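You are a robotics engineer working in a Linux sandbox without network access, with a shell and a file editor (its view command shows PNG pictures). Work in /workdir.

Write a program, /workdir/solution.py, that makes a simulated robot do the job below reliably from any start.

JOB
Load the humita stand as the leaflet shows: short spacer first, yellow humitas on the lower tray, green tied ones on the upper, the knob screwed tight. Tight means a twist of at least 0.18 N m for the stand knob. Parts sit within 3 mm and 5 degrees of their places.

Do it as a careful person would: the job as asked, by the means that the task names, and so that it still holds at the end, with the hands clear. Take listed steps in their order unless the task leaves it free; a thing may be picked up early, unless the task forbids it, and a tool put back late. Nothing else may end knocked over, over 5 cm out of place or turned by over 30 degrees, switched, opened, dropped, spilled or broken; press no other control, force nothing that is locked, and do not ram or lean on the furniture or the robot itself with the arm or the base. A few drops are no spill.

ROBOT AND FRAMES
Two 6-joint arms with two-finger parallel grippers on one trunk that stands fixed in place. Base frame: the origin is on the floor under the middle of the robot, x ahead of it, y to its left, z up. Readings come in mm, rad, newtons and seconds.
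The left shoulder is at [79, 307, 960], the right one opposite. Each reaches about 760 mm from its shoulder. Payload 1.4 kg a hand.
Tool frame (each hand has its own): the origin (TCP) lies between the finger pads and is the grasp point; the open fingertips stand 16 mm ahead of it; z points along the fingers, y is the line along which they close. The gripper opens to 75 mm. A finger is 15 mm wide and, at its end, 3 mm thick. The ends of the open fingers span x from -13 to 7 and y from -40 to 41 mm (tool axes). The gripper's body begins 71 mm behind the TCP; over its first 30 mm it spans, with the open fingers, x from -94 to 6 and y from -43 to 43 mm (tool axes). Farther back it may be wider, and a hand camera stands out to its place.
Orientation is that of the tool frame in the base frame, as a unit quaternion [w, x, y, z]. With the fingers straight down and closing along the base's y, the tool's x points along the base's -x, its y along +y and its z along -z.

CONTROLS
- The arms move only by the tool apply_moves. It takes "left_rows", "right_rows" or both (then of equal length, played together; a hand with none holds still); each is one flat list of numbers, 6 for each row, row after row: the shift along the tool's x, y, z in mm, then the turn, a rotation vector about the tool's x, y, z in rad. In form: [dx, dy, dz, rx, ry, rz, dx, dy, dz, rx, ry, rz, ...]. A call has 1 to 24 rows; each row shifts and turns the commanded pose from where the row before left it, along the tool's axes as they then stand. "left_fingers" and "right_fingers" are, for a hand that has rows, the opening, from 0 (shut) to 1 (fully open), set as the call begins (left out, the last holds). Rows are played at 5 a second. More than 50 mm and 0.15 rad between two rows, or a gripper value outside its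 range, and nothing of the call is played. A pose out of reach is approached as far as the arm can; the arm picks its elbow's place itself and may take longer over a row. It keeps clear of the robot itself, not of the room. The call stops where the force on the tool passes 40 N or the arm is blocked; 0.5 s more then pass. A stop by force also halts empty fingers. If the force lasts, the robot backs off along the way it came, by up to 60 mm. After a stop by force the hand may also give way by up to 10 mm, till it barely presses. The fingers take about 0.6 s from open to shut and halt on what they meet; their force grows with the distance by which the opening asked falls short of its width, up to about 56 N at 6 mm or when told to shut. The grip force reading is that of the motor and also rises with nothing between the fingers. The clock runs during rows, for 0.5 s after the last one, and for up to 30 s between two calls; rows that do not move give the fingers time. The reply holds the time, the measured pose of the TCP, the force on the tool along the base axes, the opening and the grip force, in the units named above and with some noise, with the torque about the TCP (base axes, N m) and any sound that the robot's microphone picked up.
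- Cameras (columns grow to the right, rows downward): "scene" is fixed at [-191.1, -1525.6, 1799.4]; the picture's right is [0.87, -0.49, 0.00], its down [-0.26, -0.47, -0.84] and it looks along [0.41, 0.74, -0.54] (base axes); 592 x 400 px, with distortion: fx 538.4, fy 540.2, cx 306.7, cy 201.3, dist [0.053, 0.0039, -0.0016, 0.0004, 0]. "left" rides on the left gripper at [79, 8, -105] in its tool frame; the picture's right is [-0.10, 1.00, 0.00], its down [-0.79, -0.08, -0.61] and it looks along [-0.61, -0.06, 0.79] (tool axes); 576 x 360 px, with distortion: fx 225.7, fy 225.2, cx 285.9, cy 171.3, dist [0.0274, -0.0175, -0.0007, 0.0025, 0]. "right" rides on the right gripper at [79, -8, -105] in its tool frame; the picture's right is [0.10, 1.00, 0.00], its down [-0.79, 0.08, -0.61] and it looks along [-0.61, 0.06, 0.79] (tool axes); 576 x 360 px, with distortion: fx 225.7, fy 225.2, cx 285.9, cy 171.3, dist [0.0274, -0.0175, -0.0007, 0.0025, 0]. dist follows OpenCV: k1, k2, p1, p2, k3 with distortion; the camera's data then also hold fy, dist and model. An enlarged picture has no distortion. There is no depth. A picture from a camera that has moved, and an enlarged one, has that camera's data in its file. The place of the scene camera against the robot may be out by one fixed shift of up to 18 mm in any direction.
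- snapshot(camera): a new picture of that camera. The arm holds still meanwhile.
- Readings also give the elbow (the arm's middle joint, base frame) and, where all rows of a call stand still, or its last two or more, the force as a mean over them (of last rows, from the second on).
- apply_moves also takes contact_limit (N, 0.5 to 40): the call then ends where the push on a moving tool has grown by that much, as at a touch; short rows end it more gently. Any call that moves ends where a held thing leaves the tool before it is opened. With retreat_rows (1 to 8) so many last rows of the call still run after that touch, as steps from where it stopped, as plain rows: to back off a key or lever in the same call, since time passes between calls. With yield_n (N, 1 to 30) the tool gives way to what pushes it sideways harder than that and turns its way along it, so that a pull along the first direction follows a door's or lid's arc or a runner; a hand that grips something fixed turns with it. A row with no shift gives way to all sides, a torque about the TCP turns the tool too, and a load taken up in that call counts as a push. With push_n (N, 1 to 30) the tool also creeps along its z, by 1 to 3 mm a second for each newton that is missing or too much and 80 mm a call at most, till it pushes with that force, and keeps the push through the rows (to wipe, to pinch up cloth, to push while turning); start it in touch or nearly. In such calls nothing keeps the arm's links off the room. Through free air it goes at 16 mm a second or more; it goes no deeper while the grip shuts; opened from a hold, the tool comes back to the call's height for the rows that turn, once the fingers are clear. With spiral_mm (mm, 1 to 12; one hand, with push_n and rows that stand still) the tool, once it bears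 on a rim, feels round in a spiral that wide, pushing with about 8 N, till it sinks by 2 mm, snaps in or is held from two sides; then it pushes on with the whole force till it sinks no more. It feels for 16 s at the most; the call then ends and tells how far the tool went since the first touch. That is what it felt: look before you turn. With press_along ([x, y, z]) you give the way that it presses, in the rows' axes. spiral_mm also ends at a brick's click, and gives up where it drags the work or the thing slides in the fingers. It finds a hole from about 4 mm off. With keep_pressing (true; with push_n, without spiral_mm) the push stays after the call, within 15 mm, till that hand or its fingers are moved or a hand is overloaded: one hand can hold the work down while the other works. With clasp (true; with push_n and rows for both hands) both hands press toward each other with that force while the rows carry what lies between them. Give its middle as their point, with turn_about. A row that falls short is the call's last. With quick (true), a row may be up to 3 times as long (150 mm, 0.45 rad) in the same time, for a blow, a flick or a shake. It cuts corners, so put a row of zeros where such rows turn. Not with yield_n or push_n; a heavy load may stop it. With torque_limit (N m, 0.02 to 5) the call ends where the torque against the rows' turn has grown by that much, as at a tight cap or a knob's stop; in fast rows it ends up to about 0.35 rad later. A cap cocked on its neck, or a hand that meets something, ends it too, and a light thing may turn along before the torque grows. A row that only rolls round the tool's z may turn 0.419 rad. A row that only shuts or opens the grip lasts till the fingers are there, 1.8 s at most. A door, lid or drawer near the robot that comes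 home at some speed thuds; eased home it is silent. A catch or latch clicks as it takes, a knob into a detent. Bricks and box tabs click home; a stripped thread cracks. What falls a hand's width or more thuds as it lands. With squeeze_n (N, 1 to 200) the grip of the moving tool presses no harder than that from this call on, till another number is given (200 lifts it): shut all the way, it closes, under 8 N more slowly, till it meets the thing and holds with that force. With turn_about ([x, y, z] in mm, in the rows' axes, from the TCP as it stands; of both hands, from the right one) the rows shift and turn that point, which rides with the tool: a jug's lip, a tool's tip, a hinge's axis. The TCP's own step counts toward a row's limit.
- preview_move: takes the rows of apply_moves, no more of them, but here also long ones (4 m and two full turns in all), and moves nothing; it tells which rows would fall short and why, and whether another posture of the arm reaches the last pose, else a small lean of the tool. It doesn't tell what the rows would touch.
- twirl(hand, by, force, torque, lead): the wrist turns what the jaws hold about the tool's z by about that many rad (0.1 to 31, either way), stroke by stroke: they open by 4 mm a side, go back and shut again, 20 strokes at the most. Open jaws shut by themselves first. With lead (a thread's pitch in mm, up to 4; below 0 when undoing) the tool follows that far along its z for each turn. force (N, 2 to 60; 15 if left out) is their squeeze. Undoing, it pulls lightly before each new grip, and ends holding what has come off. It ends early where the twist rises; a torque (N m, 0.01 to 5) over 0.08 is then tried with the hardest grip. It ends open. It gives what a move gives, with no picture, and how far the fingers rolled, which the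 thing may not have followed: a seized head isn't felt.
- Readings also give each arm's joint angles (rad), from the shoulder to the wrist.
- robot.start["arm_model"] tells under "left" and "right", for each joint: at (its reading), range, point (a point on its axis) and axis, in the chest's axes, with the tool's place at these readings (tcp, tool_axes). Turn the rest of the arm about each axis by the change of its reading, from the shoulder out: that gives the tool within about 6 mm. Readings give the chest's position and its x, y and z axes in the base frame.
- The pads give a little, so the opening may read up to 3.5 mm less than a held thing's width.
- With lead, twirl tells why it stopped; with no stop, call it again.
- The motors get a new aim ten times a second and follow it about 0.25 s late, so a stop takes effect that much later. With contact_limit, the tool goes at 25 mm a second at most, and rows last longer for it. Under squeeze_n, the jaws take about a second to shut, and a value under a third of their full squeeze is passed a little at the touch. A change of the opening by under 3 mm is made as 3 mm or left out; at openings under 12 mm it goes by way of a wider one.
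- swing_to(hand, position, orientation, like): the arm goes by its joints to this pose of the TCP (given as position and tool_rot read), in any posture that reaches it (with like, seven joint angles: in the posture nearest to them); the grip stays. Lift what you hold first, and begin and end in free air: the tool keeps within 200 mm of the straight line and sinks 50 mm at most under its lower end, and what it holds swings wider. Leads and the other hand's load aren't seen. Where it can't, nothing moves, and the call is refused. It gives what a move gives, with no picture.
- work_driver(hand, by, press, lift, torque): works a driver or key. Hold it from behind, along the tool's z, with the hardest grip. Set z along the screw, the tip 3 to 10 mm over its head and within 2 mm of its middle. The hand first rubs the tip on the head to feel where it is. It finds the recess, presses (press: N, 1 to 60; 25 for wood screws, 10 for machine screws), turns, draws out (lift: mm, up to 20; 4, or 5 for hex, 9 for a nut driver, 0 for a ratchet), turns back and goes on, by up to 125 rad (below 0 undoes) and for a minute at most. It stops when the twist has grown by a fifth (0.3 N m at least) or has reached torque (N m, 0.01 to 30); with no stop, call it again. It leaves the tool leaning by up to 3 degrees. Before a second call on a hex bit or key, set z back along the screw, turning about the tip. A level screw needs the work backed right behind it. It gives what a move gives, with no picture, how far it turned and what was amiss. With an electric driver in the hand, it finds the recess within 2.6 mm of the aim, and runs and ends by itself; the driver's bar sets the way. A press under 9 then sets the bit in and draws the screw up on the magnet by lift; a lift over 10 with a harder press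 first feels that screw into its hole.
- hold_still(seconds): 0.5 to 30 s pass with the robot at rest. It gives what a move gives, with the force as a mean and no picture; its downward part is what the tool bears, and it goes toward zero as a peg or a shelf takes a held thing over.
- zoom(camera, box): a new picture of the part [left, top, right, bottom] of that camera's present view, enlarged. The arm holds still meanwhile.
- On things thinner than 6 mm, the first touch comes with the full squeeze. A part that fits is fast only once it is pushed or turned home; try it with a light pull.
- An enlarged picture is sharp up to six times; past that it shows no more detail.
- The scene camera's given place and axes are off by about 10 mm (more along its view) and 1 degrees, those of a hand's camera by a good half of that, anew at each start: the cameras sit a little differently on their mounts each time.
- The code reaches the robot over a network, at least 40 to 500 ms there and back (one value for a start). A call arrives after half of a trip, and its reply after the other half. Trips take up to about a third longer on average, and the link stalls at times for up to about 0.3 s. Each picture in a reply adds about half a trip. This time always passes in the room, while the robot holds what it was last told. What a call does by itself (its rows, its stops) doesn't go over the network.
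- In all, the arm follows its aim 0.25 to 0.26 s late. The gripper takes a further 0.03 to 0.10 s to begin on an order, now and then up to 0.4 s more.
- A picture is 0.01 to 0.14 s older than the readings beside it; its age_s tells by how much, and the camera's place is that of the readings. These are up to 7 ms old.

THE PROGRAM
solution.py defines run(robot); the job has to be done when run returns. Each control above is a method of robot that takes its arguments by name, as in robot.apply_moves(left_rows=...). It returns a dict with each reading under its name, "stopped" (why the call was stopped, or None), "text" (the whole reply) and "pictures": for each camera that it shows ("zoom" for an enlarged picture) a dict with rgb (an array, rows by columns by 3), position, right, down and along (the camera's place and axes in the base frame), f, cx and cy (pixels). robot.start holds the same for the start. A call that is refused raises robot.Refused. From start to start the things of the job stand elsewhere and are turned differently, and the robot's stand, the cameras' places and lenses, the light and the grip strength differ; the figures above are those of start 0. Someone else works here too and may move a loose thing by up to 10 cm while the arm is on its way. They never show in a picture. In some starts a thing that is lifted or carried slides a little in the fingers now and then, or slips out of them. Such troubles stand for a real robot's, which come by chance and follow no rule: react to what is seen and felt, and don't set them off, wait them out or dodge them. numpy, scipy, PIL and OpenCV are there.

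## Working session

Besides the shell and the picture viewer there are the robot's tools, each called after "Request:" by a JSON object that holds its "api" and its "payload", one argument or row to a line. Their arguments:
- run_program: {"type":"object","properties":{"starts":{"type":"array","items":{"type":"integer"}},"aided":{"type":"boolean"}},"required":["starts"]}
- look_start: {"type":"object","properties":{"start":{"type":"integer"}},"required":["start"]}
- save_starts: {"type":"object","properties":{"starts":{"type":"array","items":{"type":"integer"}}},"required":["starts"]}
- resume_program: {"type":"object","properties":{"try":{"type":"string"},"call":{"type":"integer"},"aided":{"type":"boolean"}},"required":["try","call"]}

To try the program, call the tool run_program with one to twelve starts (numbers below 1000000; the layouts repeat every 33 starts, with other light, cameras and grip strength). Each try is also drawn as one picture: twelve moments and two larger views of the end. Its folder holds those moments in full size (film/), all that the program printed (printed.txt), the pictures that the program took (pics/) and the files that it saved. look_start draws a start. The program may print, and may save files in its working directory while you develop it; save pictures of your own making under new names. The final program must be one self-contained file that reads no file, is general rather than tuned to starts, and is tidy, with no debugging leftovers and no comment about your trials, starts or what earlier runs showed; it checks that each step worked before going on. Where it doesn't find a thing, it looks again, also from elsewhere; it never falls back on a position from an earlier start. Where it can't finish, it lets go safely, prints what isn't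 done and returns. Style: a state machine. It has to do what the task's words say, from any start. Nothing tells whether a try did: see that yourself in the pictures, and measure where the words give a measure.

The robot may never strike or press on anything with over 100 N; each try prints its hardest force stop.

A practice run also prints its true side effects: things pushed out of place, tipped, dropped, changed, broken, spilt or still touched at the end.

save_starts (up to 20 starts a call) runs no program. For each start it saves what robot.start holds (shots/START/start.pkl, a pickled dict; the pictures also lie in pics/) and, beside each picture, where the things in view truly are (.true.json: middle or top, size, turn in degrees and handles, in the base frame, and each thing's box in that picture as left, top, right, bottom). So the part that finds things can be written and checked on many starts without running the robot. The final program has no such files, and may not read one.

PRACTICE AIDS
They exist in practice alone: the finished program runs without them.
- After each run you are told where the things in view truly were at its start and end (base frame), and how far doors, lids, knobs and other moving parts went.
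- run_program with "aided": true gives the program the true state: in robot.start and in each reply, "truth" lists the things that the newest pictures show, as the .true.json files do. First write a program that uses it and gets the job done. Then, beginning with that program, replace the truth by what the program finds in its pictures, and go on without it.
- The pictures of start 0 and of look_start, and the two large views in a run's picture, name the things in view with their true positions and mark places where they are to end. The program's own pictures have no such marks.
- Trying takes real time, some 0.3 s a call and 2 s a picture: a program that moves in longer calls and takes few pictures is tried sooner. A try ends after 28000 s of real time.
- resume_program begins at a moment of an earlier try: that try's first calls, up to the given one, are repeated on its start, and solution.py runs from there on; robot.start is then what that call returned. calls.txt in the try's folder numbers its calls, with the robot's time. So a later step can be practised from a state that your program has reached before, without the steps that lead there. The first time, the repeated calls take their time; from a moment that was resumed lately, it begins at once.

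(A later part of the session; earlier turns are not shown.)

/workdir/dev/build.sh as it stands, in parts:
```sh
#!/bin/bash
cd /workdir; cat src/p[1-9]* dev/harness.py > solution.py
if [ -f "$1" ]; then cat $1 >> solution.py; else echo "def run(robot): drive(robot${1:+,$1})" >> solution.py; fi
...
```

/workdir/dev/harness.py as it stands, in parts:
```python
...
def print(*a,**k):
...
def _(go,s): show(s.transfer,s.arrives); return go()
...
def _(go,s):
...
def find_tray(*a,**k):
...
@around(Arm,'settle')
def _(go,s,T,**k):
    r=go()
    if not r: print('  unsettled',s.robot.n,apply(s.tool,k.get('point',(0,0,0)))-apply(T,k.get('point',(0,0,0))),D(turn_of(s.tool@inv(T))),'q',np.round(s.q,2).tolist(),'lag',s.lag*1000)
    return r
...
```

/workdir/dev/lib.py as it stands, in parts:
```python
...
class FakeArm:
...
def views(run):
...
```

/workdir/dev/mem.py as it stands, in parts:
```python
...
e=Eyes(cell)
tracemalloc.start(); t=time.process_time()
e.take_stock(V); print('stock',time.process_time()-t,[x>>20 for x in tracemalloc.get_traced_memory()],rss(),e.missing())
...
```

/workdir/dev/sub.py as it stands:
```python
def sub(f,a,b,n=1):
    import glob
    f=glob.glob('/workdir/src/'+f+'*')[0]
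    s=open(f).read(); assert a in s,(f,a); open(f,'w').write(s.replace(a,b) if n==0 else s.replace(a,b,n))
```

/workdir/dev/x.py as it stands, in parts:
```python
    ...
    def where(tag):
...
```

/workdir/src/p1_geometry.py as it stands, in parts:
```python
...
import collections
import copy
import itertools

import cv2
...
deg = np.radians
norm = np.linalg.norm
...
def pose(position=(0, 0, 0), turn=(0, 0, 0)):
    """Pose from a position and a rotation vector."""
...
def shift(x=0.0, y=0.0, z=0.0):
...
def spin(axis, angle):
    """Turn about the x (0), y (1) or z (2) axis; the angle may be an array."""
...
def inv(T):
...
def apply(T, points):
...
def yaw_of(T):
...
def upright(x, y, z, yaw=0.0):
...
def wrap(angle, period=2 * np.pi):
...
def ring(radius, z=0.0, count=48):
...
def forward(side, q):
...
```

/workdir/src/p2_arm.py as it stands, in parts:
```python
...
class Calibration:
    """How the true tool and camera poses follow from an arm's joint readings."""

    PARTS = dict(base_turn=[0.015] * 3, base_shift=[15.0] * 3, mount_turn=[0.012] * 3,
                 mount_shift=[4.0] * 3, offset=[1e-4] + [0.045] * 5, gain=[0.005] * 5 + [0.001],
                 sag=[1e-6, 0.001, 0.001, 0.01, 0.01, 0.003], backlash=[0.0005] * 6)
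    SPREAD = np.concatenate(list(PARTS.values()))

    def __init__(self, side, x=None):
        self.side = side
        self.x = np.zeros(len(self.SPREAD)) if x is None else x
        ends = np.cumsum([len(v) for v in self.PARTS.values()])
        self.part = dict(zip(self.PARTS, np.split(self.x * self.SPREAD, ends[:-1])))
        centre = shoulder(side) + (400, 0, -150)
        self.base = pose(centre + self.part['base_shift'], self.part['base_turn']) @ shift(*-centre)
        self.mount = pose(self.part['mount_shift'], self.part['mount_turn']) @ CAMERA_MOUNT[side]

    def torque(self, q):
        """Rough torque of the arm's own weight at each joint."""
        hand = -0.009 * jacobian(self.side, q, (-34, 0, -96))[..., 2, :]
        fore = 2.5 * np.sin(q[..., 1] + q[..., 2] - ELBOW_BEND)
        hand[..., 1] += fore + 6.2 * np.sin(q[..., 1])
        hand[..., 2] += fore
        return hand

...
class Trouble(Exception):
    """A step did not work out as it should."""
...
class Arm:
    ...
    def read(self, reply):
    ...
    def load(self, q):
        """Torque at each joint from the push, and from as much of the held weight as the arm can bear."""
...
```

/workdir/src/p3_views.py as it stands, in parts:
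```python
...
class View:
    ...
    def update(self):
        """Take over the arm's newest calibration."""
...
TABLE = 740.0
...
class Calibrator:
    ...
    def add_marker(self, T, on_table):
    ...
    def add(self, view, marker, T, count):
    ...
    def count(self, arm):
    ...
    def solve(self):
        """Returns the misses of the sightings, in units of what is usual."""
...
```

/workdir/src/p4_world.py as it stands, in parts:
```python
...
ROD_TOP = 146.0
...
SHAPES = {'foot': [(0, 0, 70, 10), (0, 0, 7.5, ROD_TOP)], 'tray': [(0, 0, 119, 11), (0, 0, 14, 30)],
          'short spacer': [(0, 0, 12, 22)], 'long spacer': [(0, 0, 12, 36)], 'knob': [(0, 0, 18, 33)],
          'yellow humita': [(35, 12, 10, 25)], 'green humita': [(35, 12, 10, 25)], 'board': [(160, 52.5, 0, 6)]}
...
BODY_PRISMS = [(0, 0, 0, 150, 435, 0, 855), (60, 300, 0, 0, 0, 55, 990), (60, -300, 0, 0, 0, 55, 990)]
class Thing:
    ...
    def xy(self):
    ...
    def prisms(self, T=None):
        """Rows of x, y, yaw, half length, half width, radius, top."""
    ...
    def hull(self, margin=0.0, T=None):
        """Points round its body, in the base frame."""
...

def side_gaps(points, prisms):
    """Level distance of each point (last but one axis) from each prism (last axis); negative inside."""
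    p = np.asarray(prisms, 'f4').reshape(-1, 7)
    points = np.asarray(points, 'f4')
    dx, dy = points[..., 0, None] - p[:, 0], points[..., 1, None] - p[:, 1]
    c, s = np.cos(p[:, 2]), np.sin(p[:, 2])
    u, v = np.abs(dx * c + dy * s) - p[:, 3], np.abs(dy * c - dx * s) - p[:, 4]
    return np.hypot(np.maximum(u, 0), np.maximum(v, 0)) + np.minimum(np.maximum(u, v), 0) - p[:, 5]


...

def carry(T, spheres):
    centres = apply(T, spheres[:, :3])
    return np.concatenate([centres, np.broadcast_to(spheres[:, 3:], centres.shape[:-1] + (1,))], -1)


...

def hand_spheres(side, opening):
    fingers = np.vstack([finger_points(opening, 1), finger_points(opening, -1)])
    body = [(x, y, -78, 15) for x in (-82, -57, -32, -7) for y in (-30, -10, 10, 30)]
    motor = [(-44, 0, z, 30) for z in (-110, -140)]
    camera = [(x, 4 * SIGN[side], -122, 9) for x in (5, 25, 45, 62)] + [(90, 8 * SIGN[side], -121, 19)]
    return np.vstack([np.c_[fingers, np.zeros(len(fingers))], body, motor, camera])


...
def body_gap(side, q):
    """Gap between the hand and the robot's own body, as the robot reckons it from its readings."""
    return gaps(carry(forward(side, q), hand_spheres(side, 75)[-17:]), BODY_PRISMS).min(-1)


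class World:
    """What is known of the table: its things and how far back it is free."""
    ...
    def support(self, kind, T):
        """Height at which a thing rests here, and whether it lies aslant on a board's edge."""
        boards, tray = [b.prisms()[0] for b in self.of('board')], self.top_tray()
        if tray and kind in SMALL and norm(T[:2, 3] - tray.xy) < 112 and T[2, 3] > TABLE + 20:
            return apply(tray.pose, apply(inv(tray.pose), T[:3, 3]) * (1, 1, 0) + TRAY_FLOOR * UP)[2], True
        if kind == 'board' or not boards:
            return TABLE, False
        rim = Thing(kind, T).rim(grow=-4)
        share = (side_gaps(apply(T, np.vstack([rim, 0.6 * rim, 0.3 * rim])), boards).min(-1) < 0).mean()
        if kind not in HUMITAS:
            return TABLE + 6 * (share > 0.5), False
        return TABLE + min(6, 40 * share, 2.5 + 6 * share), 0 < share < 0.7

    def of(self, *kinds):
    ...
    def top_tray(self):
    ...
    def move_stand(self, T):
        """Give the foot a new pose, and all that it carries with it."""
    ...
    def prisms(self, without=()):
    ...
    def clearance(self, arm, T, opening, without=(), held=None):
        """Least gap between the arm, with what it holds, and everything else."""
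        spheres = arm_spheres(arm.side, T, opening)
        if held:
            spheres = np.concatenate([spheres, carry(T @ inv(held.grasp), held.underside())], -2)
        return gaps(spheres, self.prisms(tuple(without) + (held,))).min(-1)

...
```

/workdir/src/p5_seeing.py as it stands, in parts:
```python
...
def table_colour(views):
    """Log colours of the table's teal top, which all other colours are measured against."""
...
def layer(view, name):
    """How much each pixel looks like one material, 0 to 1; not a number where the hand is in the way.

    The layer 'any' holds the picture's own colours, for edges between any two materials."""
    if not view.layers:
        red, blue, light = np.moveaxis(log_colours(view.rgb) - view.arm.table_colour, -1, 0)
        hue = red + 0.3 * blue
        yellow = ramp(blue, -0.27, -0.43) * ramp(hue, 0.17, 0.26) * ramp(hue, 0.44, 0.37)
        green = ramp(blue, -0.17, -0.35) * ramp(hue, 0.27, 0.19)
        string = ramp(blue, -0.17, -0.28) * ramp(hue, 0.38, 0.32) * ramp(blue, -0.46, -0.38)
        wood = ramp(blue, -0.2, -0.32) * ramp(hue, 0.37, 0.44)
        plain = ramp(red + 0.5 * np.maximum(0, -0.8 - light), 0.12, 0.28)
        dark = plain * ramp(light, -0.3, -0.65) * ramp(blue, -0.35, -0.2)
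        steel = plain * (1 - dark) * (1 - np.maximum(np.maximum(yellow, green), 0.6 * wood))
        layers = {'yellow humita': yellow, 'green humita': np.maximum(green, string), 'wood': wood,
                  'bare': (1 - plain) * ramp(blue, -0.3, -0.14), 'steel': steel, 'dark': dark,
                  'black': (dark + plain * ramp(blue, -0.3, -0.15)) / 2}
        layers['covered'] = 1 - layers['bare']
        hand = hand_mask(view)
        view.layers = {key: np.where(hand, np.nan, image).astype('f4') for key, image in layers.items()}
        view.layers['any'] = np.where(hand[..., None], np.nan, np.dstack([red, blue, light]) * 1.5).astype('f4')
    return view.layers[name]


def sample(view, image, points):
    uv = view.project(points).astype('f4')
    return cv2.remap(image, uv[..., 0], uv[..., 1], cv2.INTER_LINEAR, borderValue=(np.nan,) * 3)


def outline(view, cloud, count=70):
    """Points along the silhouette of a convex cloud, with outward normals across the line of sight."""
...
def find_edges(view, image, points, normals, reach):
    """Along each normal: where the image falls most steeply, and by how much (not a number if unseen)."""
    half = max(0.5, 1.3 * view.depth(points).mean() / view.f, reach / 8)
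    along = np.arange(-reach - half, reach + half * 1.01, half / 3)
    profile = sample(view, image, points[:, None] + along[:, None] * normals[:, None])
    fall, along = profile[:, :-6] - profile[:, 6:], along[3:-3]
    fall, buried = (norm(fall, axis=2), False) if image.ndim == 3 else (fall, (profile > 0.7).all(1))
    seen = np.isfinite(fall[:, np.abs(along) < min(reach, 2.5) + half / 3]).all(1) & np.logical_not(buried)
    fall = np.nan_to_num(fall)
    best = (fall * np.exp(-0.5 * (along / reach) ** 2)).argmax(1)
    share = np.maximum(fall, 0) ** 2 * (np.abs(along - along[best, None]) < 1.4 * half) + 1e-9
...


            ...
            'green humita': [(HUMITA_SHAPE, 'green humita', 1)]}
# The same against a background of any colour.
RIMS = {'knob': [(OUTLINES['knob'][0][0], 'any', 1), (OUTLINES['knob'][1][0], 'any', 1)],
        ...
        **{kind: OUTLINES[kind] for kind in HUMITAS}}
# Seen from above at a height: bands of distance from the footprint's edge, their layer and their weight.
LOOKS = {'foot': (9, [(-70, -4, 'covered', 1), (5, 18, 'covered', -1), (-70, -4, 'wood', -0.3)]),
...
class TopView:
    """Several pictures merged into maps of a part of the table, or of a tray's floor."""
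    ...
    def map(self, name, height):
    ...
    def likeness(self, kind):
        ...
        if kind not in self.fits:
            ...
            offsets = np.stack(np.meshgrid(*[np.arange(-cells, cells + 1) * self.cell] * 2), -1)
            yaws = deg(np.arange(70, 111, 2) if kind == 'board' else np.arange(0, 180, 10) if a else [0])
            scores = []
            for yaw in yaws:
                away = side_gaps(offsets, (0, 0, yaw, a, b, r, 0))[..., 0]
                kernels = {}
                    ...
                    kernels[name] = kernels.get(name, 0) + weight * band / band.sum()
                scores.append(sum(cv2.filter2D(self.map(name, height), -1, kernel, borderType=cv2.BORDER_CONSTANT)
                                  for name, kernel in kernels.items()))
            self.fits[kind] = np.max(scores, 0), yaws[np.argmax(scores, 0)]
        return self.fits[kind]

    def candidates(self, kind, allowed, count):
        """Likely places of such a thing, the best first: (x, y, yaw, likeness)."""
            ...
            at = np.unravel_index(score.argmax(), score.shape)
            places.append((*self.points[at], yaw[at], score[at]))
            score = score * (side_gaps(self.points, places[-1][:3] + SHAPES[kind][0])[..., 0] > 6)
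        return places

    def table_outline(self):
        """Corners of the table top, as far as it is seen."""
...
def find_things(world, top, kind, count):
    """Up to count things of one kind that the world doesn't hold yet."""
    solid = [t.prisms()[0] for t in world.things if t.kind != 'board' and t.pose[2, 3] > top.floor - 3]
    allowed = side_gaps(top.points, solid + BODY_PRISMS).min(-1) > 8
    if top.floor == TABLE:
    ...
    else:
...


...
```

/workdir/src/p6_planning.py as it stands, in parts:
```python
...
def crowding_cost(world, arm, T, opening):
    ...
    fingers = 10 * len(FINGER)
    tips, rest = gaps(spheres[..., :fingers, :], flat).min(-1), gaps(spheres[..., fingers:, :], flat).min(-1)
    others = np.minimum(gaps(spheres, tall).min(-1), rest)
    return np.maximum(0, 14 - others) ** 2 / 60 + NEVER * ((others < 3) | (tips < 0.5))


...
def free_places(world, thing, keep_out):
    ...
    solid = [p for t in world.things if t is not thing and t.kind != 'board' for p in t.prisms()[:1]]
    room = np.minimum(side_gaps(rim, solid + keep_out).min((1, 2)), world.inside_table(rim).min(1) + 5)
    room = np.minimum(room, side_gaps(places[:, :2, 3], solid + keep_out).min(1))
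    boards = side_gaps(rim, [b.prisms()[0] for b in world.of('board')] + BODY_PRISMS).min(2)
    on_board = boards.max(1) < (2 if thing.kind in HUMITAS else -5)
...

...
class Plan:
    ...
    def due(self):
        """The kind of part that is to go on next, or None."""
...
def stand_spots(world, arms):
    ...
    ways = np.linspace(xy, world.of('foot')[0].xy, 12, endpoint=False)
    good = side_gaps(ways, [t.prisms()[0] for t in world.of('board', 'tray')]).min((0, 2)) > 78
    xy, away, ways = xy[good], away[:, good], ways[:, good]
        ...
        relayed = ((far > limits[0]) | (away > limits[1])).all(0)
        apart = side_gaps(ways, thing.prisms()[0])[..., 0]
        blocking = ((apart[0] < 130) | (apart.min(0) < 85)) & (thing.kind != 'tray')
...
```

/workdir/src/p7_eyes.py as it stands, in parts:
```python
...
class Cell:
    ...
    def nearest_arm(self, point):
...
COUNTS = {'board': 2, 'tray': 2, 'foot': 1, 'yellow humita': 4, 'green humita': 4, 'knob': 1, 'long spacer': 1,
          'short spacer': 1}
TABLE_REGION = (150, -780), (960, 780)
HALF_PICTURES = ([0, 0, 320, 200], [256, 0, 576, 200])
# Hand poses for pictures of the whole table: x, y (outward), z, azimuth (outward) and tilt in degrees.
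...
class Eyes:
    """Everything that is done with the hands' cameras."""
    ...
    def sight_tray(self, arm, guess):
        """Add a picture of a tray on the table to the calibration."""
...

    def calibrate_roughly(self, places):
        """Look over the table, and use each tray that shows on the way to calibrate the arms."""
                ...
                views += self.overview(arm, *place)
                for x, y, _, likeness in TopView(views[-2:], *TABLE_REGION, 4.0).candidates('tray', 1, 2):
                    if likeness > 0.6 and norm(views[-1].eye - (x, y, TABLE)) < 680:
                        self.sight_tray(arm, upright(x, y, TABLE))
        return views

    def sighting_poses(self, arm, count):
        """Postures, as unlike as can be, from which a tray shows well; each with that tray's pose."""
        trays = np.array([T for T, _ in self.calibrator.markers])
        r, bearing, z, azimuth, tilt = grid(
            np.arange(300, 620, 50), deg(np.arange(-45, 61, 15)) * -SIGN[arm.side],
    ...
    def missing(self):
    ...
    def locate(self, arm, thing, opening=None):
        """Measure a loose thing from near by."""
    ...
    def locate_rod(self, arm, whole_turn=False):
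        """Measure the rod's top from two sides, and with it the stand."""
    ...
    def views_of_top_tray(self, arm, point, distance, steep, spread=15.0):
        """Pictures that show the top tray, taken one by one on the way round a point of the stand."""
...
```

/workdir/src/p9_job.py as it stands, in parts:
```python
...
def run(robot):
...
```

```bash
cd /workdir && python - <<'E'
import sys; sys.path.insert(0,'dev')
from sub import sub
import re,glob
f=glob.glob('src/p4*')[0]; s=open(f).read()
a=s.index('def side_gaps('); b=s.index('def carry(')
s=s[:a]+'''def side_gap(x, y, prism):
    """Level distance of points from a prism; negative inside."""
    px, py, yaw, length, width, radius = map(float, prism[:6])
    dx, dy = x - px, y - py
    if not length:
        return np.sqrt(dx * dx + dy * dy) - radius
    c, s = float(np.cos(yaw)), float(np.sin(yaw))
    u, v = np.abs(dx * c + dy * s) - length, np.abs(dy * c - dx * s) - width
    return np.sqrt(np.maximum(u, 0) ** 2 + np.maximum(v, 0) ** 2) + np.minimum(np.maximum(u, v), 0) - radius


def side_gaps(points, prisms):
    """Level distance of each point from the nearest prism."""
    x, y = (np.array(points[..., k], 'f4') for k in range(2))
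    return functools.reduce(np.minimum, (side_gap(x, y, prism) for prism in prisms), np.full(x.shape, np.inf, 'f4'))


def gaps(points, prisms, far=100.0):
    """Distance of each point from the nearest prism, as far as it is less than far."""
    x, y, z = (np.array(points[..., k], 'f4') for k in range(3))
    least, low, high = np.full(x.shape, far, 'f4'), (x.min(), y.min()), (x.max(), y.max())
    lowest = z.min()
    for prism in prisms:
        if (lowest < prism[6] + far and norm(np.clip(prism[:2], low, high) - prism[:2])
                < np.hypot(prism[3], prism[4]) + prism[5] + far):
            side, above = side_gap(x, y, prism), z - float(prism[6])
            least = np.minimum(least, np.sqrt(np.maximum(side, 0) ** 2 + np.maximum(above, 0) ** 2)
                               + np.minimum(np.maximum(side, above), 0))
    return least


def sphere_gap(spheres, prisms):
    """Least gap between a set of spheres and the prisms."""
    return (gaps(spheres, prisms) - spheres[..., 3]).min(-1)


def hidden(eye, points, prisms):
    """Whether the line of sight from an eye to each point passes through one of the prisms."""
    way = eye[..., None, :] - points
    return gaps(points[:, None] + np.geomspace(0.003, 0.9, 60)[:, None] * way[..., None, :], prisms, 2).min(-1) < 1


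'''+s[b:]
open(f,'w').write(s)
sub('p1','import copy\n','import copy\nimport functools\n')
sub('p4',"return gaps(carry(forward(side, q), hand_spheres(side, 75)[-17:]), BODY_PRISMS).min(-1)","return sphere_gap(carry(forward(side, q), hand_spheres(side, 75)[-17:]), BODY_PRISMS)")
sub('p4',"boards).min(-1) < 0).mean()","boards) < 0).mean()")
sub('p4',"return gaps(spheres, self.prisms(tuple(without) + (held,))).min(-1)","return sphere_gap(spheres, self.prisms(tuple(without) + (held,)))")
sub('p4',"def hand_spheres(side, opening):","@functools.lru_cache(64)\ndef hand_spheres(side, opening):")
sub('p5',"side_gaps(offsets, (0, 0, yaw, a, b, r, 0))[..., 0]","side_gaps(offsets, [(0, 0, yaw, a, b, r)])")
sub('p5',"side_gaps(self.points, places[-1][:3] + SHAPES[kind][0])[..., 0]","side_gaps(self.points, [places[-1][:3] + SHAPES[kind][0]])")
sub('p5',"side_gaps(top.points, solid + BODY_PRISMS).min(-1)","side_gaps(top.points, solid + BODY_PRISMS)")
sub('p6',"""gaps(spheres[..., :fingers, :], flat).min(-1), gaps(spheres[..., fingers:, :], flat).min(-1)
    others = np.minimum(gaps(spheres, tall).min(-1), rest)""","""sphere_gap(spheres[..., :fingers, :], flat), sphere_gap(spheres[..., fingers:, :], flat)
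    others = np.minimum(sphere_gap(spheres, tall), rest)""")
sub('p6',"side_gaps(rim, solid + keep_out).min((1, 2))","side_gaps(rim, solid + keep_out).min(1)")
sub('p6',"side_gaps(places[:, :2, 3], solid + keep_out).min(1))","side_gaps(places[:, :2, 3], solid + keep_out))")
sub('p6',"+ BODY_PRISMS).min(2)","+ BODY_PRISMS)")
sub('p6',"'tray')]).min((0, 2)) > 78","'tray')]).min(0) > 78")
sub('p6',"side_gaps(ways, thing.prisms()[0])[..., 0]","side_gaps(ways, thing.prisms()[:1])")
# layers as bytes
sub('p5','''not a number where the hand is in the way.

    The layer 'any' holds the picture's own colours, for edges between any two materials."""''','''not a number where the hand is in the way."""''')
sub('p5','''        view.layers = {key: np.where(hand, np.nan, image).astype('f4') for key, image in layers.items()}
        view.layers['any'] = np.where(hand[..., None], np.nan, np.dstack([red, blue, light]) * 1.5).astype('f4')
    return view.layers[name]''','''        view.layers = {key: np.where(hand, 255, image * 254 + 0.5).astype('u1') for key, image in layers.items()}
    return cv2.LUT(view.layers[name], np.r_[np.linspace(0, 1, 255), np.nan].astype('f4'))''')
sub('p5',"borderValue=(np.nan,) * 3)\n\n\ndef outline","borderValue=np.nan)\n\n\ndef outline")
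sub('p5',"""    fall, buried = (norm(fall, axis=2), False) if image.ndim == 3 else (fall, (profile > 0.7).all(1))
    seen = np.isfinite(fall[:, np.abs(along) < min(reach, 2.5) + half / 3]).all(1) & np.logical_not(buried)""","""    seen = np.isfinite(fall[:, np.abs(along) < min(reach, 2.5) + half / 3]).all(1) & ~(profile > 0.7).all(1)""")
f=glob.glob('src/p5*')[0]; s=open(f).read()
a=s.index('# The same against a background'); b=s.index('# Seen from above at a height')
open(f,'w').write(s[:a]+s[b:])
E
grep -n "gaps(" src/* | grep -v "^src/p4" | cut -c1-170; python dev/mem.py 027_start6
cat > /tmp/prof.py <<'E'
import cProfile,pstats,sys
sys.argv=['x','027_start6']
src=open('/workdir/dev/mem.py').read().replace('tracemalloc.start();','')
cProfile.run(src,'/tmp/p.out'); pstats.Stats('/tmp/p.out').sort_stats('cumtime').print_stats(32)
E
python /tmp/prof.py | cut -c1-150 | tail -45
```

```text
src/p5_seeing.py:175:                away = side_gaps(offsets, [(0, 0, yaw, a, b, r)])
src/p5_seeing.py:192:            score = score * (side_gaps(self.points, [places[-1][:3] + SHAPES[kind][0]]) > 6)
src/p5_seeing.py:225:    allowed = side_gaps(top.points, solid + BODY_PRISMS) > 8
src/p6_planning.py:178:    room = np.minimum(side_gaps(rim, solid + keep_out).min(1), world.inside_table(rim).min(1) + 5)
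src/p6_planning.py:179:    room = np.minimum(room, side_gaps(places[:, :2, 3], solid + keep_out))
src/p6_planning.py:180:    boards = side_gaps(rim, [b.prisms()[0] for b in world.of('board')] + BODY_PRISMS)
src/p6_planning.py:276:            if side_gaps(apply(thing.pose, thing.rim()), self.keep_out(thing.kind)).min() < 5:
src/p6_planning.py:369:    good = side_gaps(ways, [t.prisms()[0] for t in world.of('board', 'tray')]).min(0) > 78
src/p6_planning.py:376:        apart = side_gaps(ways, thing.prisms()[:1])
base 93
16 (358, 576, 3) 147
stock 8.094492475 [25, 120] 253 []
spot 26.13640857 [0, 35] 253 [546. -96.]Traceback (most recent call last):
  File "/tmp/prof.py", line 4, in <module>
    cProfile.run(src,'/tmp/p.out'); pstats.Stats('/tmp/p.out').sort_stats('cumtime').print_stats(32)
    ~~~~~~~~~~~~^^^^^^^^^^^^^^^^^^
    return _pyprofile._Utils(Profile).run(statement, filename, sort)
           ~~~~~~~~~~~~~~~~~~~~~~~~~~~~~~^^^^^^^^^^^^^^^^^^^^^^^^^^^
    prof.run(statement)
    ~~~~~~~~^^^^^^^^^^^
    return self.runctx(cmd, dict, dict)
           ~~~~~~~~~~~^^^^^^^^^^^^^^^^^
    exec(cmd, globals, locals)
    ~~~~^^^^^^^^^^^^^^^^^^^^^^
  File "<string>", line 13
    t=time.process_time()
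IndentationError: unexpected indent
```

```bash
cd /workdir && sed -i "s/replace('tracemalloc.start();','')/replace('tracemalloc.start(); ','')/" /tmp/prof.py && python /tmp/prof.py | cut -c1-150 | tail -45
```

```text
16 (358, 576, 3) 150
stock 6.736022234 [0, 0] 255 []
spot 15.348969333 [0, 0] 255 [546. -96.]
Thu Dec 31 02:03:57 2026    /tmp/p.out

         6779809 function calls (6761252 primitive calls) in 23.059 seconds

   Ordered by: cumulative time
   List reduced from 2687 to 32 due to restriction <32>

   ncalls  tottime  percall  cumtime  percall filename:lineno(function)
    525/1    0.008    0.000   23.069   23.069 {built-in method builtins.exec}
        1    0.000    0.000   15.578   15.578 /workdir/src/p6_planning.py:387(choose_spot)
        4    0.001    0.000   15.573    3.893 /workdir/src/p6_planning.py:346(rehearse)
       15    0.000    0.000   14.044    0.936 /workdir/src/p6_planning.py:321(placing_foot)
       91    0.000    0.000   11.618    0.128 {built-in method builtins.next}
       11    0.000    0.000   11.617    1.056 /workdir/src/p6_planning.py:268(aside)
       11    0.021    0.002   11.617    1.056 /workdir/src/p6_planning.py:187(set_aside)
     3090    0.202    0.000    8.799    0.003 /workdir/src/p6_planning.py:55(reach_cost)
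13671/13569    0.006    0.000    8.653    0.001 {built-in method builtins.min}
     1494    0.384    0.000    8.492    0.006 /workdir/src/p6_planning.py:106(best_placing)
      204    0.001    0.000    7.920    0.039 /workdir/src/p6_planning.py:270(<lambda>)
      204    0.007    0.000    7.919    0.039 /workdir/src/p6_planning.py:256(onward)
        1    0.000    0.000    6.767    6.767 /workdir/src/p7_eyes.py:142(take_stock)
     1218    0.084    0.000    6.528    0.005 /workdir/src/p6_planning.py:88(grasps)
  702/600    0.001    0.000    6.387    0.011 /workdir/src/p6_planning.py:160(cheapest)
        8    0.002    0.000    6.170    0.771 /workdir/src/p5_seeing.py:222(find_things)
     2486    0.073    0.000    5.094    0.002 /workdir/src/p6_planning.py:66(crowding_cost)
     1602    0.005    0.000    4.751    0.003 /workdir/src/p6_planning.py:261(<genexpr>)
     3090    0.120    0.000    4.622    0.001 /workdir/src/p2_arm.py:48(joints)
    10548    0.140    0.000    4.466    0.000 /workdir/src/p4_world.py:92(sphere_gap)
     8854    1.771    0.000    4.218    0.000 /workdir/src/p1_geometry.py:110(chain)
    12420    1.542    0.000    4.198    0.000 /workdir/src/p4_world.py:78(gaps)
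        8    0.008    0.001    4.148    0.519 /workdir/src/p5_seeing.py:185(candidates)
        8    0.011    0.001    4.091    0.511 /workdir/src/p5_seeing.py:166(likeness)
     2397    0.019    0.000    3.994    0.002 /workdir/src/p6_planning.py:101(<genexpr>)
     1000    0.006    0.000    3.951    0.004 {built-in method builtins.sum}
      126    0.001    0.000    3.945    0.031 /workdir/src/p5_seeing.py:180(<genexpr>)
     3090    0.012    0.000    3.789    0.001 /workdir/src/p4_world.py:135(body_gap)
       65    0.141    0.002    3.647    0.056 /workdir/src/p5_seeing.py:155(map)
     3184    0.123    0.000    3.517    0.001 /workdir/src/p2_arm.py:31(torque)
     3184    0.415    0.000    3.394    0.001 /workdir/src/p1_geometry.py:141(jacobian)
       15    0.003    0.000    2.309    0.154 /workdir/src/p6_planning.py:272(in_the_way)
```

```bash
cd /workdir && python - <<'E'
import sys; sys.path.insert(0,'dev')
from sub import sub
sub('p5',"""            yaws = deg(np.arange(70, 111, 2) if kind == 'board' else np.arange(0, 180, 10) if a else [0])
            scores = []
            for yaw in yaws:
""","""            best, yaws = np.zeros((2,) + self.points.shape[:2], 'f4')
            for yaw in deg(np.arange(70, 111, 2) if kind == 'board' else np.arange(0, 180, 10) if a else [0]):
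""")
sub('p5',"""                scores.append(sum(cv2.filter2D(self.map(name, height), -1, kernel, borderType=cv2.BORDER_CONSTANT)
                                  for name, kernel in kernels.items()))
            self.fits[kind] = np.max(scores, 0), yaws[np.argmax(scores, 0)]
""","""                score = sum(cv2.filter2D(self.map(name, height), -1, kernel, borderType=cv2.BORDER_CONSTANT)
                            for name, kernel in kernels.items())
                yaws[score > best], best = yaw, np.maximum(score, best)
            self.fits[kind] = best, yaws
""")
sub('p5',"places.append((*self.points[at], yaw[at], score[at]))","places.append(tuple(map(float, (*self.points[at], yaw[at], score[at]))))")
sub('p2',"""    def torque(self, q):
        \"\"\"Rough""","""    @classmethod
    def pitched(cls, side, angle):
        \"\"\"A calibration with nothing but an offset of the wrist's pitch.\"\"\"
        x = np.zeros(len(cls.SPREAD))
        x[cls.PITCH_OFFSET] = angle / cls.SPREAD[cls.PITCH_OFFSET]
        return cls(side, x)

    def torque(self, q):
        \"\"\"Rough""")
sub('p2',"""    SPREAD = np.concatenate(list(PARTS.values()))
""","""    SPREAD = np.concatenate(list(PARTS.values()))
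    PITCH_OFFSET = 15
""")
sub('p7','''    def calibrate_roughly(self, places):''','''    def likely_trays(self, arm, views):
        """Where trays seem to lie; an arm that has not seen one yet takes the pitch that makes them look best."""
        options = []
        for cal in [arm.cal] if self.calibrator.count(arm) else [Calibration.pitched(arm.side, a) for a in PITCHES]:
            arm.cal = cal
            for view in views:
                view.update()
            top = TopView(views, *TABLE_REGION, 5.0)
            near = (norm(top.points - views[0].eye[:2], axis=-1) < 590) & (top.points[..., 0] > 430)
            places = top.candidates('tray', near, 2)
            options.append((places[0][3] if places else 0, cal, places))
        _, arm.cal, places = max(options, key=lambda option: option[0])
        return [upright(x, y, TABLE) for x, y, _, likeness in places if likeness > 0.55]

    def calibrate_roughly(self, places):''')
sub('p7',"""                for x, y, _, likeness in TopView(views[-2:], *TABLE_REGION, 4.0).candidates('tray', 1, 2):
                    if likeness > 0.6 and norm(views[-1].eye - (x, y, TABLE)) < 680:
                        self.sight_tray(arm, upright(x, y, TABLE))
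""","""                for guess in self.likely_trays(arm, views[-2:]):
                    self.sight_tray(arm, guess)
""")
sub('p7',"HALF_PICTURES =","PITCHES = deg([0, -3, 3, -6, 6])\nHALF_PICTURES =")
sub('p7',"""        trays = np.array([T for T, _ in self.calibrator.markers])
""","""        trays = np.array([T for T, _ in self.calibrator.markers] + [t.pose for t in self.world.of('tray')])
        trays = trays[[k for k, T in enumerate(trays) if not (norm(trays[:k, :2, 3] - T[:2, 3], axis=1) < 200).any()]]
""")
s=open('dev/harness.py').read()
s=s.replace("def _(go,s,T,**k):\n    r=go()\n    if not r: print('  unsettled'","def _(go,s,T,*a,**k):\n    r=go()\n    if not r: print('  unsettled'")
open('dev/harness.py','w').write(s)
E
cat > dev/a29.py <<'E'
exec(open('/workdir/dev/lib.py').read())
import os
for r in sorted(glob.glob('runs/02[67]_start*')):
    if not os.path.exists(r+'/views.pkl'): continue
    V=views(r[5:]); 
    for side in('right','left'):
        W=[v for v in V if v.arm.side==side and v.who[:2]==['overview','calibrate_roughly']][:8]
        last=[v for v in V if v.arm.side==side][-1].arm
        class C: pass
        cell=C(); cell.world=World(); cell.arms=[]; e=Eyes(cell); out=[]
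        for k in range(0,8,2):
            arm=FakeArm(side,None); arm.table_colour=table_colour(W[:k+2])
            for v in W[k:k+2]: v.arm=arm; v.update()
            g=e.likely_trays(arm,W[k:k+2])
            tt=[np.array(t['centre'][:2]) for t in V[-1].truth if 0] or [np.array(t['centre'][:2]) for v in V[:30] for t in v.truth or [] if t['name']=='steamer tray']
            out.append('%+.0f:%s'%(np.degrees(arm.cal.part['offset'][3]),[int(min(norm(T[:2,3]-t) for t in tt)) for T in g]))
        print(r[5:],side,'%.1f'%np.degrees(last.cal.part['offset'][1:4].sum()),out)
E
python dev/a29.py
```

```text
026_start1 right 0.5 ['-6:[]', '+3:[25, 319]', '+6:[53, 56]', '-3:[28]']
026_start1 left 1.7 ['-6:[54]', '+3:[21]', '+6:[67, 56]', '+0:[14]']
026_start12 right 4.0 ['-6:[]', '+3:[11]', '+3:[22, 400]', '+3:[36]']
026_start12 left -0.9 ['-6:[63]', '-6:[64]', '-3:[53]', '+3:[51]']
026_start22 right -3.0 ['-3:[10]', '-6:[40]', '-3:[16, 359]', '+0:[19]']
026_start22 left 4.8 ['-3:[45]', '+6:[27]', '+6:[22, 17]', '+6:[33]']
026_start3 right -0.4 ['-6:[]', '+0:[8]', '+0:[11, 26]', '-6:[45]']
026_start3 left 1.6 ['-6:[]', '+0:[13]', '+0:[11]', '-6:[42]']
027_start11 right 0.2 ['-6:[47]', '+0:[12]', '+6:[75]', '+0:[13]']
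027_start11 left 1.4 ['-6:[]', '+0:[20]', '+6:[48]', '-6:[62]']
027_start14 right 2.1 ['-6:[48]', '+3:[23]', '+6:[55, 57]', '+0:[17]']
027_start14 left 1.6 ['-6:[]', '+3:[36]', '+3:[32, 29]', '+0:[15]']
027_start15 right 1.9 ['+6:[]', '+3:[38]', '+6:[52, 112]', '-6:[74]']
027_start15 left 5.7 ['+0:[]', '+6:[31]', '+6:[29, 47]', '-6:[]']
027_start16 right 1.9 ['-6:[]', '+0:[11]', '+0:[17, 39]', '+3:[7]']
027_start16 left -0.6 ['-6:[20]', '-3:[19, 460]', '+0:[32, 5]', '-3:[23]']
027_start17 right 0.6 ['-6:[]', '+0:[3]', '+3:[30, 346]', '+0:[19]']
027_start17 left 0.6 ['-6:[44]', '+0:[5]', '+0:[6]', '-6:[35]']
027_start18 right -1.6 ['+6:[]', '+0:[18]', '+0:[45, 23]', '+3:[55]']
027_start18 left 1.8 ['+3:[]', '+0:[10]', '+3:[22, 72]', '-3:[34]']
027_start5 right -0.1 ['+6:[]', '+0:[13]', '+0:[13, 29]', '-6:[74]']
027_start5 left 3.9 ['+3:[]', '+6:[24, 532]', '+6:[34]', '-6:[76]']
027_start6 right -2.1 ['-6:[28]', '-3:[21]', '-6:[52, 53]', '-6:[27]']
027_start6 left -0.8 ['-6:[35]', '+0:[12]', '+0:[6, 24]', '-3:[24]']
027_start8 right 0.1 ['+0:[]', '+0:[16, 70]', '+0:[21, 33]', '-3:[53]']
027_start8 left 4.1 ['-3:[]', '+6:[57]', '+3:[19]', '-6:[]']
```

```bash
cd /workdir && python - <<'E'
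import sys,glob; sys.path.insert(0,'dev')
from sub import sub
f=glob.glob('src/p2*')[0]; s=open(f).read()
a=s.index('    @classmethod\n    def pitched'); b=s.index('    def torque(self, q):')
s=(s[:a]+s[b:]).replace("    PITCH_OFFSET = 15\n",""); open(f,'w').write(s)
f=glob.glob('src/p7*')[0]; s=open(f).read()
a=s.index('    def likely_trays('); b=s.index('    def calibrate_roughly(')
open(f,'w').write(s[:a]+s[b:])
sub('p7',"""                for guess in self.likely_trays(arm, views[-2:]):
                    self.sight_tray(arm, guess)
""","""                top = TopView(views[-2:], *TABLE_REGION, 4.0)
                near = (norm(top.points - views[-1].eye[:2], axis=-1) < 590) & (top.points[..., 0] > 430)
                for x, y, _, likeness in top.candidates('tray', near, 2):
                    if likeness > (0.6 if self.calibrator.count(arm) else 0.38):
                        self.sight_tray(arm, upright(x, y, TABLE))
""")
sub('p7',"""        T, count = find_tray(view, guess, span=60 if known < 3 else 24)
        if T is not None:
            calibrator.add(view, calibrator.add_marker(T, True) if marker is None else marker, T, count)
            calibrator.solve()
""","""        for pitch in [0] if known else deg([0, -3.5, 3.5, -7, 7]):
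            T, count = find_tray(view, view.pitched(guess, pitch), span=60 if known < 3 else 24)
            if T is not None:
                calibrator.add(view, calibrator.add_marker(T, True) if marker is None else marker, T, count)
                calibrator.solve()
                return
""")
sub('p7',"PITCHES = deg([0, -3, 3, -6, 6])\n","")
sub('p3','''    def flatten(self,''','''    def pitched(self, T, angle):
        """The pose in which a thing that shows at T on the table would appear, were the camera pitched by an angle."""
        true = self.camera @ spin(0, angle)
        ray = true[:3, :3] @ apply(inv(self.camera), T[:3, 3])
        return self.camera @ inv(true) @ upright(*self.eye + ray * (TABLE - self.eye[2]) / ray[2], yaw_of(T))

    def flatten(self,''')
E
cat > dev/a29.py <<'E'
exec(open('/workdir/dev/lib.py').read())
V=views('027_start15')
col=[v for v in V if v.arm.side=='left'][-1].arm.table_colour
for v in V:
    if v.arm.side=='left' and v.who[0]=='sight_tray' and v.n<320 and not v.arm.cal.x.any() and v.n not in range(42,52):
        v.arm.table_colour=col
        c=TopView([v],(150,-900),(1100,900),4.0).candidates('tray',1,1)
        if not c: print(v.n,'none'); continue
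        g=upright(*c[0][:2],TABLE); t=time.time()
        print(v.n,v.who[1],np.round(c[0],2),[find_tray(v,v.pitched(g,p),span=60)[1] for p in deg([0,-3.5,3.5,-7,7])],round(time.time()-t,1))
E
python dev/a29.py | head -30
```

```text
34 calibrate [ 738.   -376.      0.      0.57] [0, 0, 150, 0, 153] 0.6
36 calibrate [ 826.   -496.      0.      0.47] [0, 0, 183, 0, 190] 0.5
38 calibrate [ 754.   -384.      0.      0.65] [0, 0, 126, 0, 127] 0.5
40 calibrate [ 734.   -364.      0.      0.46] [0, 0, 190, 0, 190] 0.5
52 calibrate [ 762.   -380.      0.      0.64] [0, 0, 0, 0, 133] 0.6
107 calibrate_roughly [ 806.   -108.      0.      0.61] [0, 0, 0, 0, 0] 0.2
112 calibrate [ 810.   -384.      0.      0.48] [0, 0, 169, 0, 171] 0.5
114 calibrate [ 822.   -492.      0.      0.46] [0, 0, 186, 0, 190] 0.5
116 calibrate [ 754.   -384.      0.      0.63] [0, 0, 125, 0, 126] 0.5
118 calibrate [ 734.   -364.      0.      0.45] [0, 0, 191, 0, 192] 0.6
120 calibrate [ 734.   -368.      0.      0.46] [0, 0, 189, 0, 193] 0.6
122 calibrate [ 734.   -368.      0.      0.46] [0, 0, 191, 0, 191] 0.6
124 calibrate [ 734.   -368.      0.      0.46] [0, 0, 192, 0, 192] 0.5
126 calibrate [ 734.   -368.      0.      0.45] [0, 0, 190, 0, 192] 0.5
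128 calibrate [ 734.   -368.      0.      0.46] [0, 0, 189, 0, 192] 0.5
130 calibrate [ 762.   -380.      0.      0.63] [0, 0, 0, 0, 134] 0.5
185 calibrate_roughly [ 806.   -108.      0.      0.61] [0, 0, 0, 0, 0] 0.2
190 calibrate [ 726.  -412.     0.     0.5] [0, 0, 157, 0, 159] 0.5
192 calibrate [ 830.   -496.      0.      0.45] [0, 0, 189, 0, 192] 0.5
194 calibrate [ 750.   -384.      0.      0.64] [0, 0, 123, 0, 129] 0.5
196 calibrate [ 734.   -364.      0.      0.46] [0, 0, 191, 0, 193] 0.5
198 calibrate [ 734.   -368.      0.      0.46] [0, 0, 189, 0, 191] 0.5
200 calibrate [ 734.   -368.      0.      0.45] [0, 0, 187, 0, 191] 0.5
202 calibrate [ 734.   -368.      0.      0.44] [0, 0, 187, 0, 190] 0.5
204 calibrate [ 734.   -368.      0.      0.46] [0, 0, 189, 0, 190] 0.5
206 calibrate [ 734.   -368.      0.      0.45] [0, 0, 189, 0, 192] 0.5
208 calibrate [ 766.   -384.      0.      0.63] [0, 0, 0, 0, 129] 0.5
263 calibrate_roughly [ 810.   -104.      0.      0.62] [0, 0, 0, 0, 0] 0.2
268 calibrate [ 726.  -416.     0.     0.5] [0, 0, 161, 0, 162] 0.5
270 calibrate [ 826.   -496.      0.      0.46] [0, 0, 186, 0, 192] 0.5
```

```bash
cd /workdir && python - <<'E'
import sys,glob; sys.path.insert(0,'dev')
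from sub import sub
f=glob.glob('src/p7*')[0]; s=open(f).read()
a=s.index('    def take_stock('); b=s.index('    def missing(')
open(f,'w').write(s[:a]+'''    def follow_stand(self, views):
        """Find the stand roughly, in case someone has moved it; then blank it out of the pictures."""
        world, (foot,) = self.world, self.world.of('foot')
        widest = world.top_tray() or foot
        top = TopView(views, widest.xy - 280, widest.xy + 280, floor=widest.pose[2, 3])
        for x, y, _, likeness in top.candidates(widest.kind, norm(top.points - widest.xy, axis=-1) < 130, 1):
            if likeness > 0.4 and norm((x, y) - widest.xy) > 10:
                world.move_stand(shift(*(x, y) - widest.xy) @ foot.pose)
        if widest is not foot:
            parts = [t.hull(4) for t in world.on_stand() if t is not foot] + [apply(foot.pose, ring(8, ROD_TOP))]
            for view in views:
                view.screens, view.layers = [np.vstack(parts)], {}

    def take_stock(self, views):
        """Find, in pictures of the whole table, all things that lie on it."""
        world, begun = self.world, self.world.begun
        for view in views:
            view.screens, view.layers = [], {}
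            view.update()
        world.things = [t for t in world.things if begun and (t.fitted or t.kind in ('board', 'foot'))]
        top = TopView(views, *TABLE_REGION)
        if begun:
            self.follow_stand(views)
        else:
            world.corners = top.table_outline()
        for kind, count in COUNTS.items():
            world.things += find_things(world, top, kind, count - len(world.of(kind)))
        if not begun:
            world.back = max([t.xy[0] + SHAPES[t.kind][0][2] for t in world.things] + [520])

'''+s[b:])
sub('p4','''    def on_stand(self):''','''    @property
    def begun(self):
        return any(t.fitted for t in self.things)

    def on_stand(self):''')
sub('p7','''    def search_top_tray(self):''','''    def locate_stand(self, arm):
        """Measure the stand, whichever way it is turned."""
        (foot,), tray = self.world.of('foot'), self.world.top_tray()
        if not tray:
            self.locate(arm, foot)
            self.locate_rod(arm, whole_turn=True)
        elif not any(self.views_of_top_tray(arm, apply(tray.pose, (0, 0, 10)), 260, 62)):
            raise Trouble('the stand is not where it was')
        elif abs(wrap(yaw_of(tray.pose) - yaw_of(foot.pose), np.pi / 2)) > deg(8):
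            foot.pose = upright(*foot.xy, TABLE, yaw_of(tray.pose))

    def search_top_tray(self):''')
sub('p9',"""        if any(t.fitted for t in self.world.things):
            return self.search_stand if missing else self.choose
""","""        if self.world.begun:
            return self.search_stand
""")
sub('p9','''        """What is not on the table may have come to rest on the stand."""
        kind = self.plan.due()
''','''        """Measure the stand anew; what is not on the table may have come to rest on it."""
        foot, = self.world.of('foot')
        arm, kind = self.cell.nearest_arm(foot.pose[:3, 3]), self.plan.due()
        self.eyes.locate_stand(arm)
        if not self.world.top_tray() and not self.foot_is_at_spot():
            foot.fitted = False
            return self.choose
        self.plan.spot = foot.pose
''')
sub('p9',"if not self.check_seat(self.cell.nearest_arm(part.pose[:3, 3]), part):","if not self.check_seat(arm, part):")
sub('p9',"""            self.eyes.locate(arm, thing)
            self.eyes.locate_rod(arm, whole_turn=True)
            self.slides += 1
            askew = abs(wrap(yaw_of(thing.pose) - yaw_of(target), np.pi / 2))
            thing.fitted = norm(thing.xy - target[:2, 3]) < 8 * self.slides and askew < deg(10) * self.slides
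""","""            self.eyes.locate_stand(arm)
            self.slides += 1
            thing.fitted = self.foot_is_at_spot()
""")
sub('p9','''    def check_seat(self''','''    def foot_is_at_spot(self):
        """Each further slide of the foot widens the tolerance."""
        miss = inv(self.plan.spot) @ self.world.of('foot')[0].pose
        return max(norm(miss[:2, 3]) / 8, abs(wrap(yaw_of(miss), np.pi / 2)) / deg(10)) < self.slides

    def check_seat(self''')
sub('p9',"""        _, arm, thing, _, target = self.transfer
        if not self.arrives:
            self.eyes.locate(arm, thing)
""","""        _, arm, thing, *_ = self.transfer
        if not self.arrives:
            self.eyes.locate(arm, thing)
""")
sub('p9',"MOST_ADJUSTMENTS = 3\n","")
E
sed -n '/def search_stand/,/def choose/p' src/p9*; python dev/mem.py 027_start6; pip list 2>/dev/null | grep -i -E "flake|lint|ruff|mujoco|numba"
```

```text
    def search_stand(self):
        """Measure the stand anew; what is not on the table may have come to rest on it."""
        foot, = self.world.of('foot')
        arm, kind = self.cell.nearest_arm(foot.pose[:3, 3]), self.plan.due()
        self.eyes.locate_stand(arm)
        if not self.world.top_tray() and not self.foot_is_at_spot():
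            foot.fitted = False
            return self.choose
        self.plan.spot = foot.pose
        if kind in self.eyes.missing() and kind not in HUMITAS:
            part = Thing(kind, self.plan.targets(kind)[0])
            self.world.things.append(part)
            if not self.check_seat(arm, part):
                self.world.things.remove(part)
        if self.eyes.missing() and self.world.top_tray():
            self.eyes.search_top_tray()
        return self.choose

    def choose(self):
base 93
16 (358, 576, 3) 147
stock 7.8806791899999995 [25, 99] 232 []
spot 26.147323037 [0, 35] 232 [546. -96.]
```

```bash
cd /workdir && ls shots | tr '\n' ' '; ls shots/0 shots/0/pics; python - <<'E'
import json,glob,pickle
d=json.load(open(glob.glob('/workdir/shots/0/pics/*scene*.true.json')[0])); print(str(d)[:700])
s=pickle.load(open('/workdir/shots/0/start.pkl','rb')); print([k for k in s]); print({k:v for k,v in s['pictures']['left'].items() if k!='rgb'})
E
cat dev/plan.py | head -30
```

```text
0 1 10 11 12 13 14 15 16 17 18 19 2 20 21 22 23 24 25 26 27 28 29 3 30 31 32 4 5 6 7 8 9 shots/0:
pics
start.pkl

shots/0/pics:
000_left.json
000_left.png
000_left.true.json
000_right.json
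000_right.png
000_right.true.json
000_scene.json
000_scene.png
000_scene.true.json
{'time_s': 0.0, 'things': [{'name': 'steamer stand foot', 'centre': [722.0, -109.0, 813.0], 'size': [140.0, 140.0, 146.0], 'yaw': 55.0, 'tilt': 0, 'foot_top_z': [740.0, 886.0], 'box': [320, 163, 359, 208]}, {'name': 'short spacer', 'centre': [568.0, -55.0, 751.0], 'size': [25.0, 24.0, 22.0], 'yaw': 159.0, 'tilt': 0, 'foot_top_z': [740.0, 762.0], 'box': [292, 196, 298, 204]}, {'name': 'steamer tray', 'centre': [693.0, 148.0, 755.0], 'size': [238.0, 238.0, 30.0], 'yaw': -177.0, 'tilt': 0, 'foot_top_z': [740.0, 770.0], 'box': [272, 154, 329, 185]}, {'name': 'cheese humita', 'centre': [470.0, -10.0, 758.0], 'size': [90.0, 44.0, 25.0], 'yaw': 1.0, 'tilt': 0, 'foot_top_z': [746.0, 771.0], 'box': [
['stopped', 'text', 'clock', 'left_position', 'left_tool_rot', 'left_contact_force', 'left_moment', 'left_gripper_width', 'left_finger_force', 'left_joint angles', 'left_elbow', 'right_position', 'right_tool_rot', 'right_contact_force', 'right_moment', 'right_gripper_width', 'right_finger_force', 'right_joint angles', 'right_elbow', 'chest position', 'chest axes', 'pictures', 'arm_model']
{'position': array([ 215.3,  415.1, 1068.5]), 'right': array([ 8.840e-02,  9.961e-01, -8.000e-04]), 'down': array([ 0.7991, -0.0705,  0.597 ]), 'along': array([ 0.5946, -0.0533, -0.8022]), 'f': 225.7, 'cx': 285.9, 'cy': 171.3, 'fy': 225.2, 'dist': array([ 0.0274, -0.0175, -0.0007,  0.0025,  0.    ]), 'model': 'radial', 'age_s': 0.118}
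exec(open('/workdir/dev/lib.py').read())
sys.path.insert(0,'/workdir/dev')
import geo
NAMES={'steamer stand foot':'foot','steamer tray':'tray','short spacer':'short spacer','long spacer':'long spacer','stand knob':'knob','cheese humita':'yellow humita','sweet humita':'green humita','cheese humita board':'board','sweet humita board':'board'}
def world_of(s):
    W=World()
    for t in geo.truth(s):
        W.things.append(Thing(NAMES[t['name']],upright(*t['centre'][:2],max(740,t['centre'][2]-t['size'][2]/2),deg(t['yaw']))))
    for t in W.things:
        t.pose[2,3]=W.support(t.kind,t.pose)[0]
    W.back=max(t.xy[0]+SHAPES[t.kind][0][2] for t in W.things)
    B=np.mean([b.xy for b in W.of('board')],0)
    W.corners=np.array([(B[0]-92,B[1]-640),(B[0]+650,B[1]-640),(B[0]+650,B[1]+640),(B[0]-92,B[1]+640)])
    return W
arms=[FakeArm('right',None),FakeArm('left',None)]
def short(tr):
    if isinstance(tr,str): return '!'+tr
    t,f=tr
    return f"{'' if f else '~'}{t.thing.kind[:2]}{t.arm.side[0].upper()}{np.degrees(lean(t.grasp)):.0f}:{t.cost:.1f}"
if __name__=='__main__':
  for s in map(int,sys.argv[2:]):
    W=world_of(s)
    for k,spot in enumerate(itertools.islice(stand_spots(W,arms),int(sys.argv[1]))):
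        TRACE=[]; t0=time.time(); c=rehearse(W,arms,spot,130)
        print(s,spot[:2,3],'r %.0f'%min(norm(spot[:2,3]-shoulder(a.side)[:2]) for a in arms),'cost %.0f'%c,'n',len(TRACE),'%.1fs'%(time.time()-t0),' '.join(map(short,TRACE)),flush=True)
```

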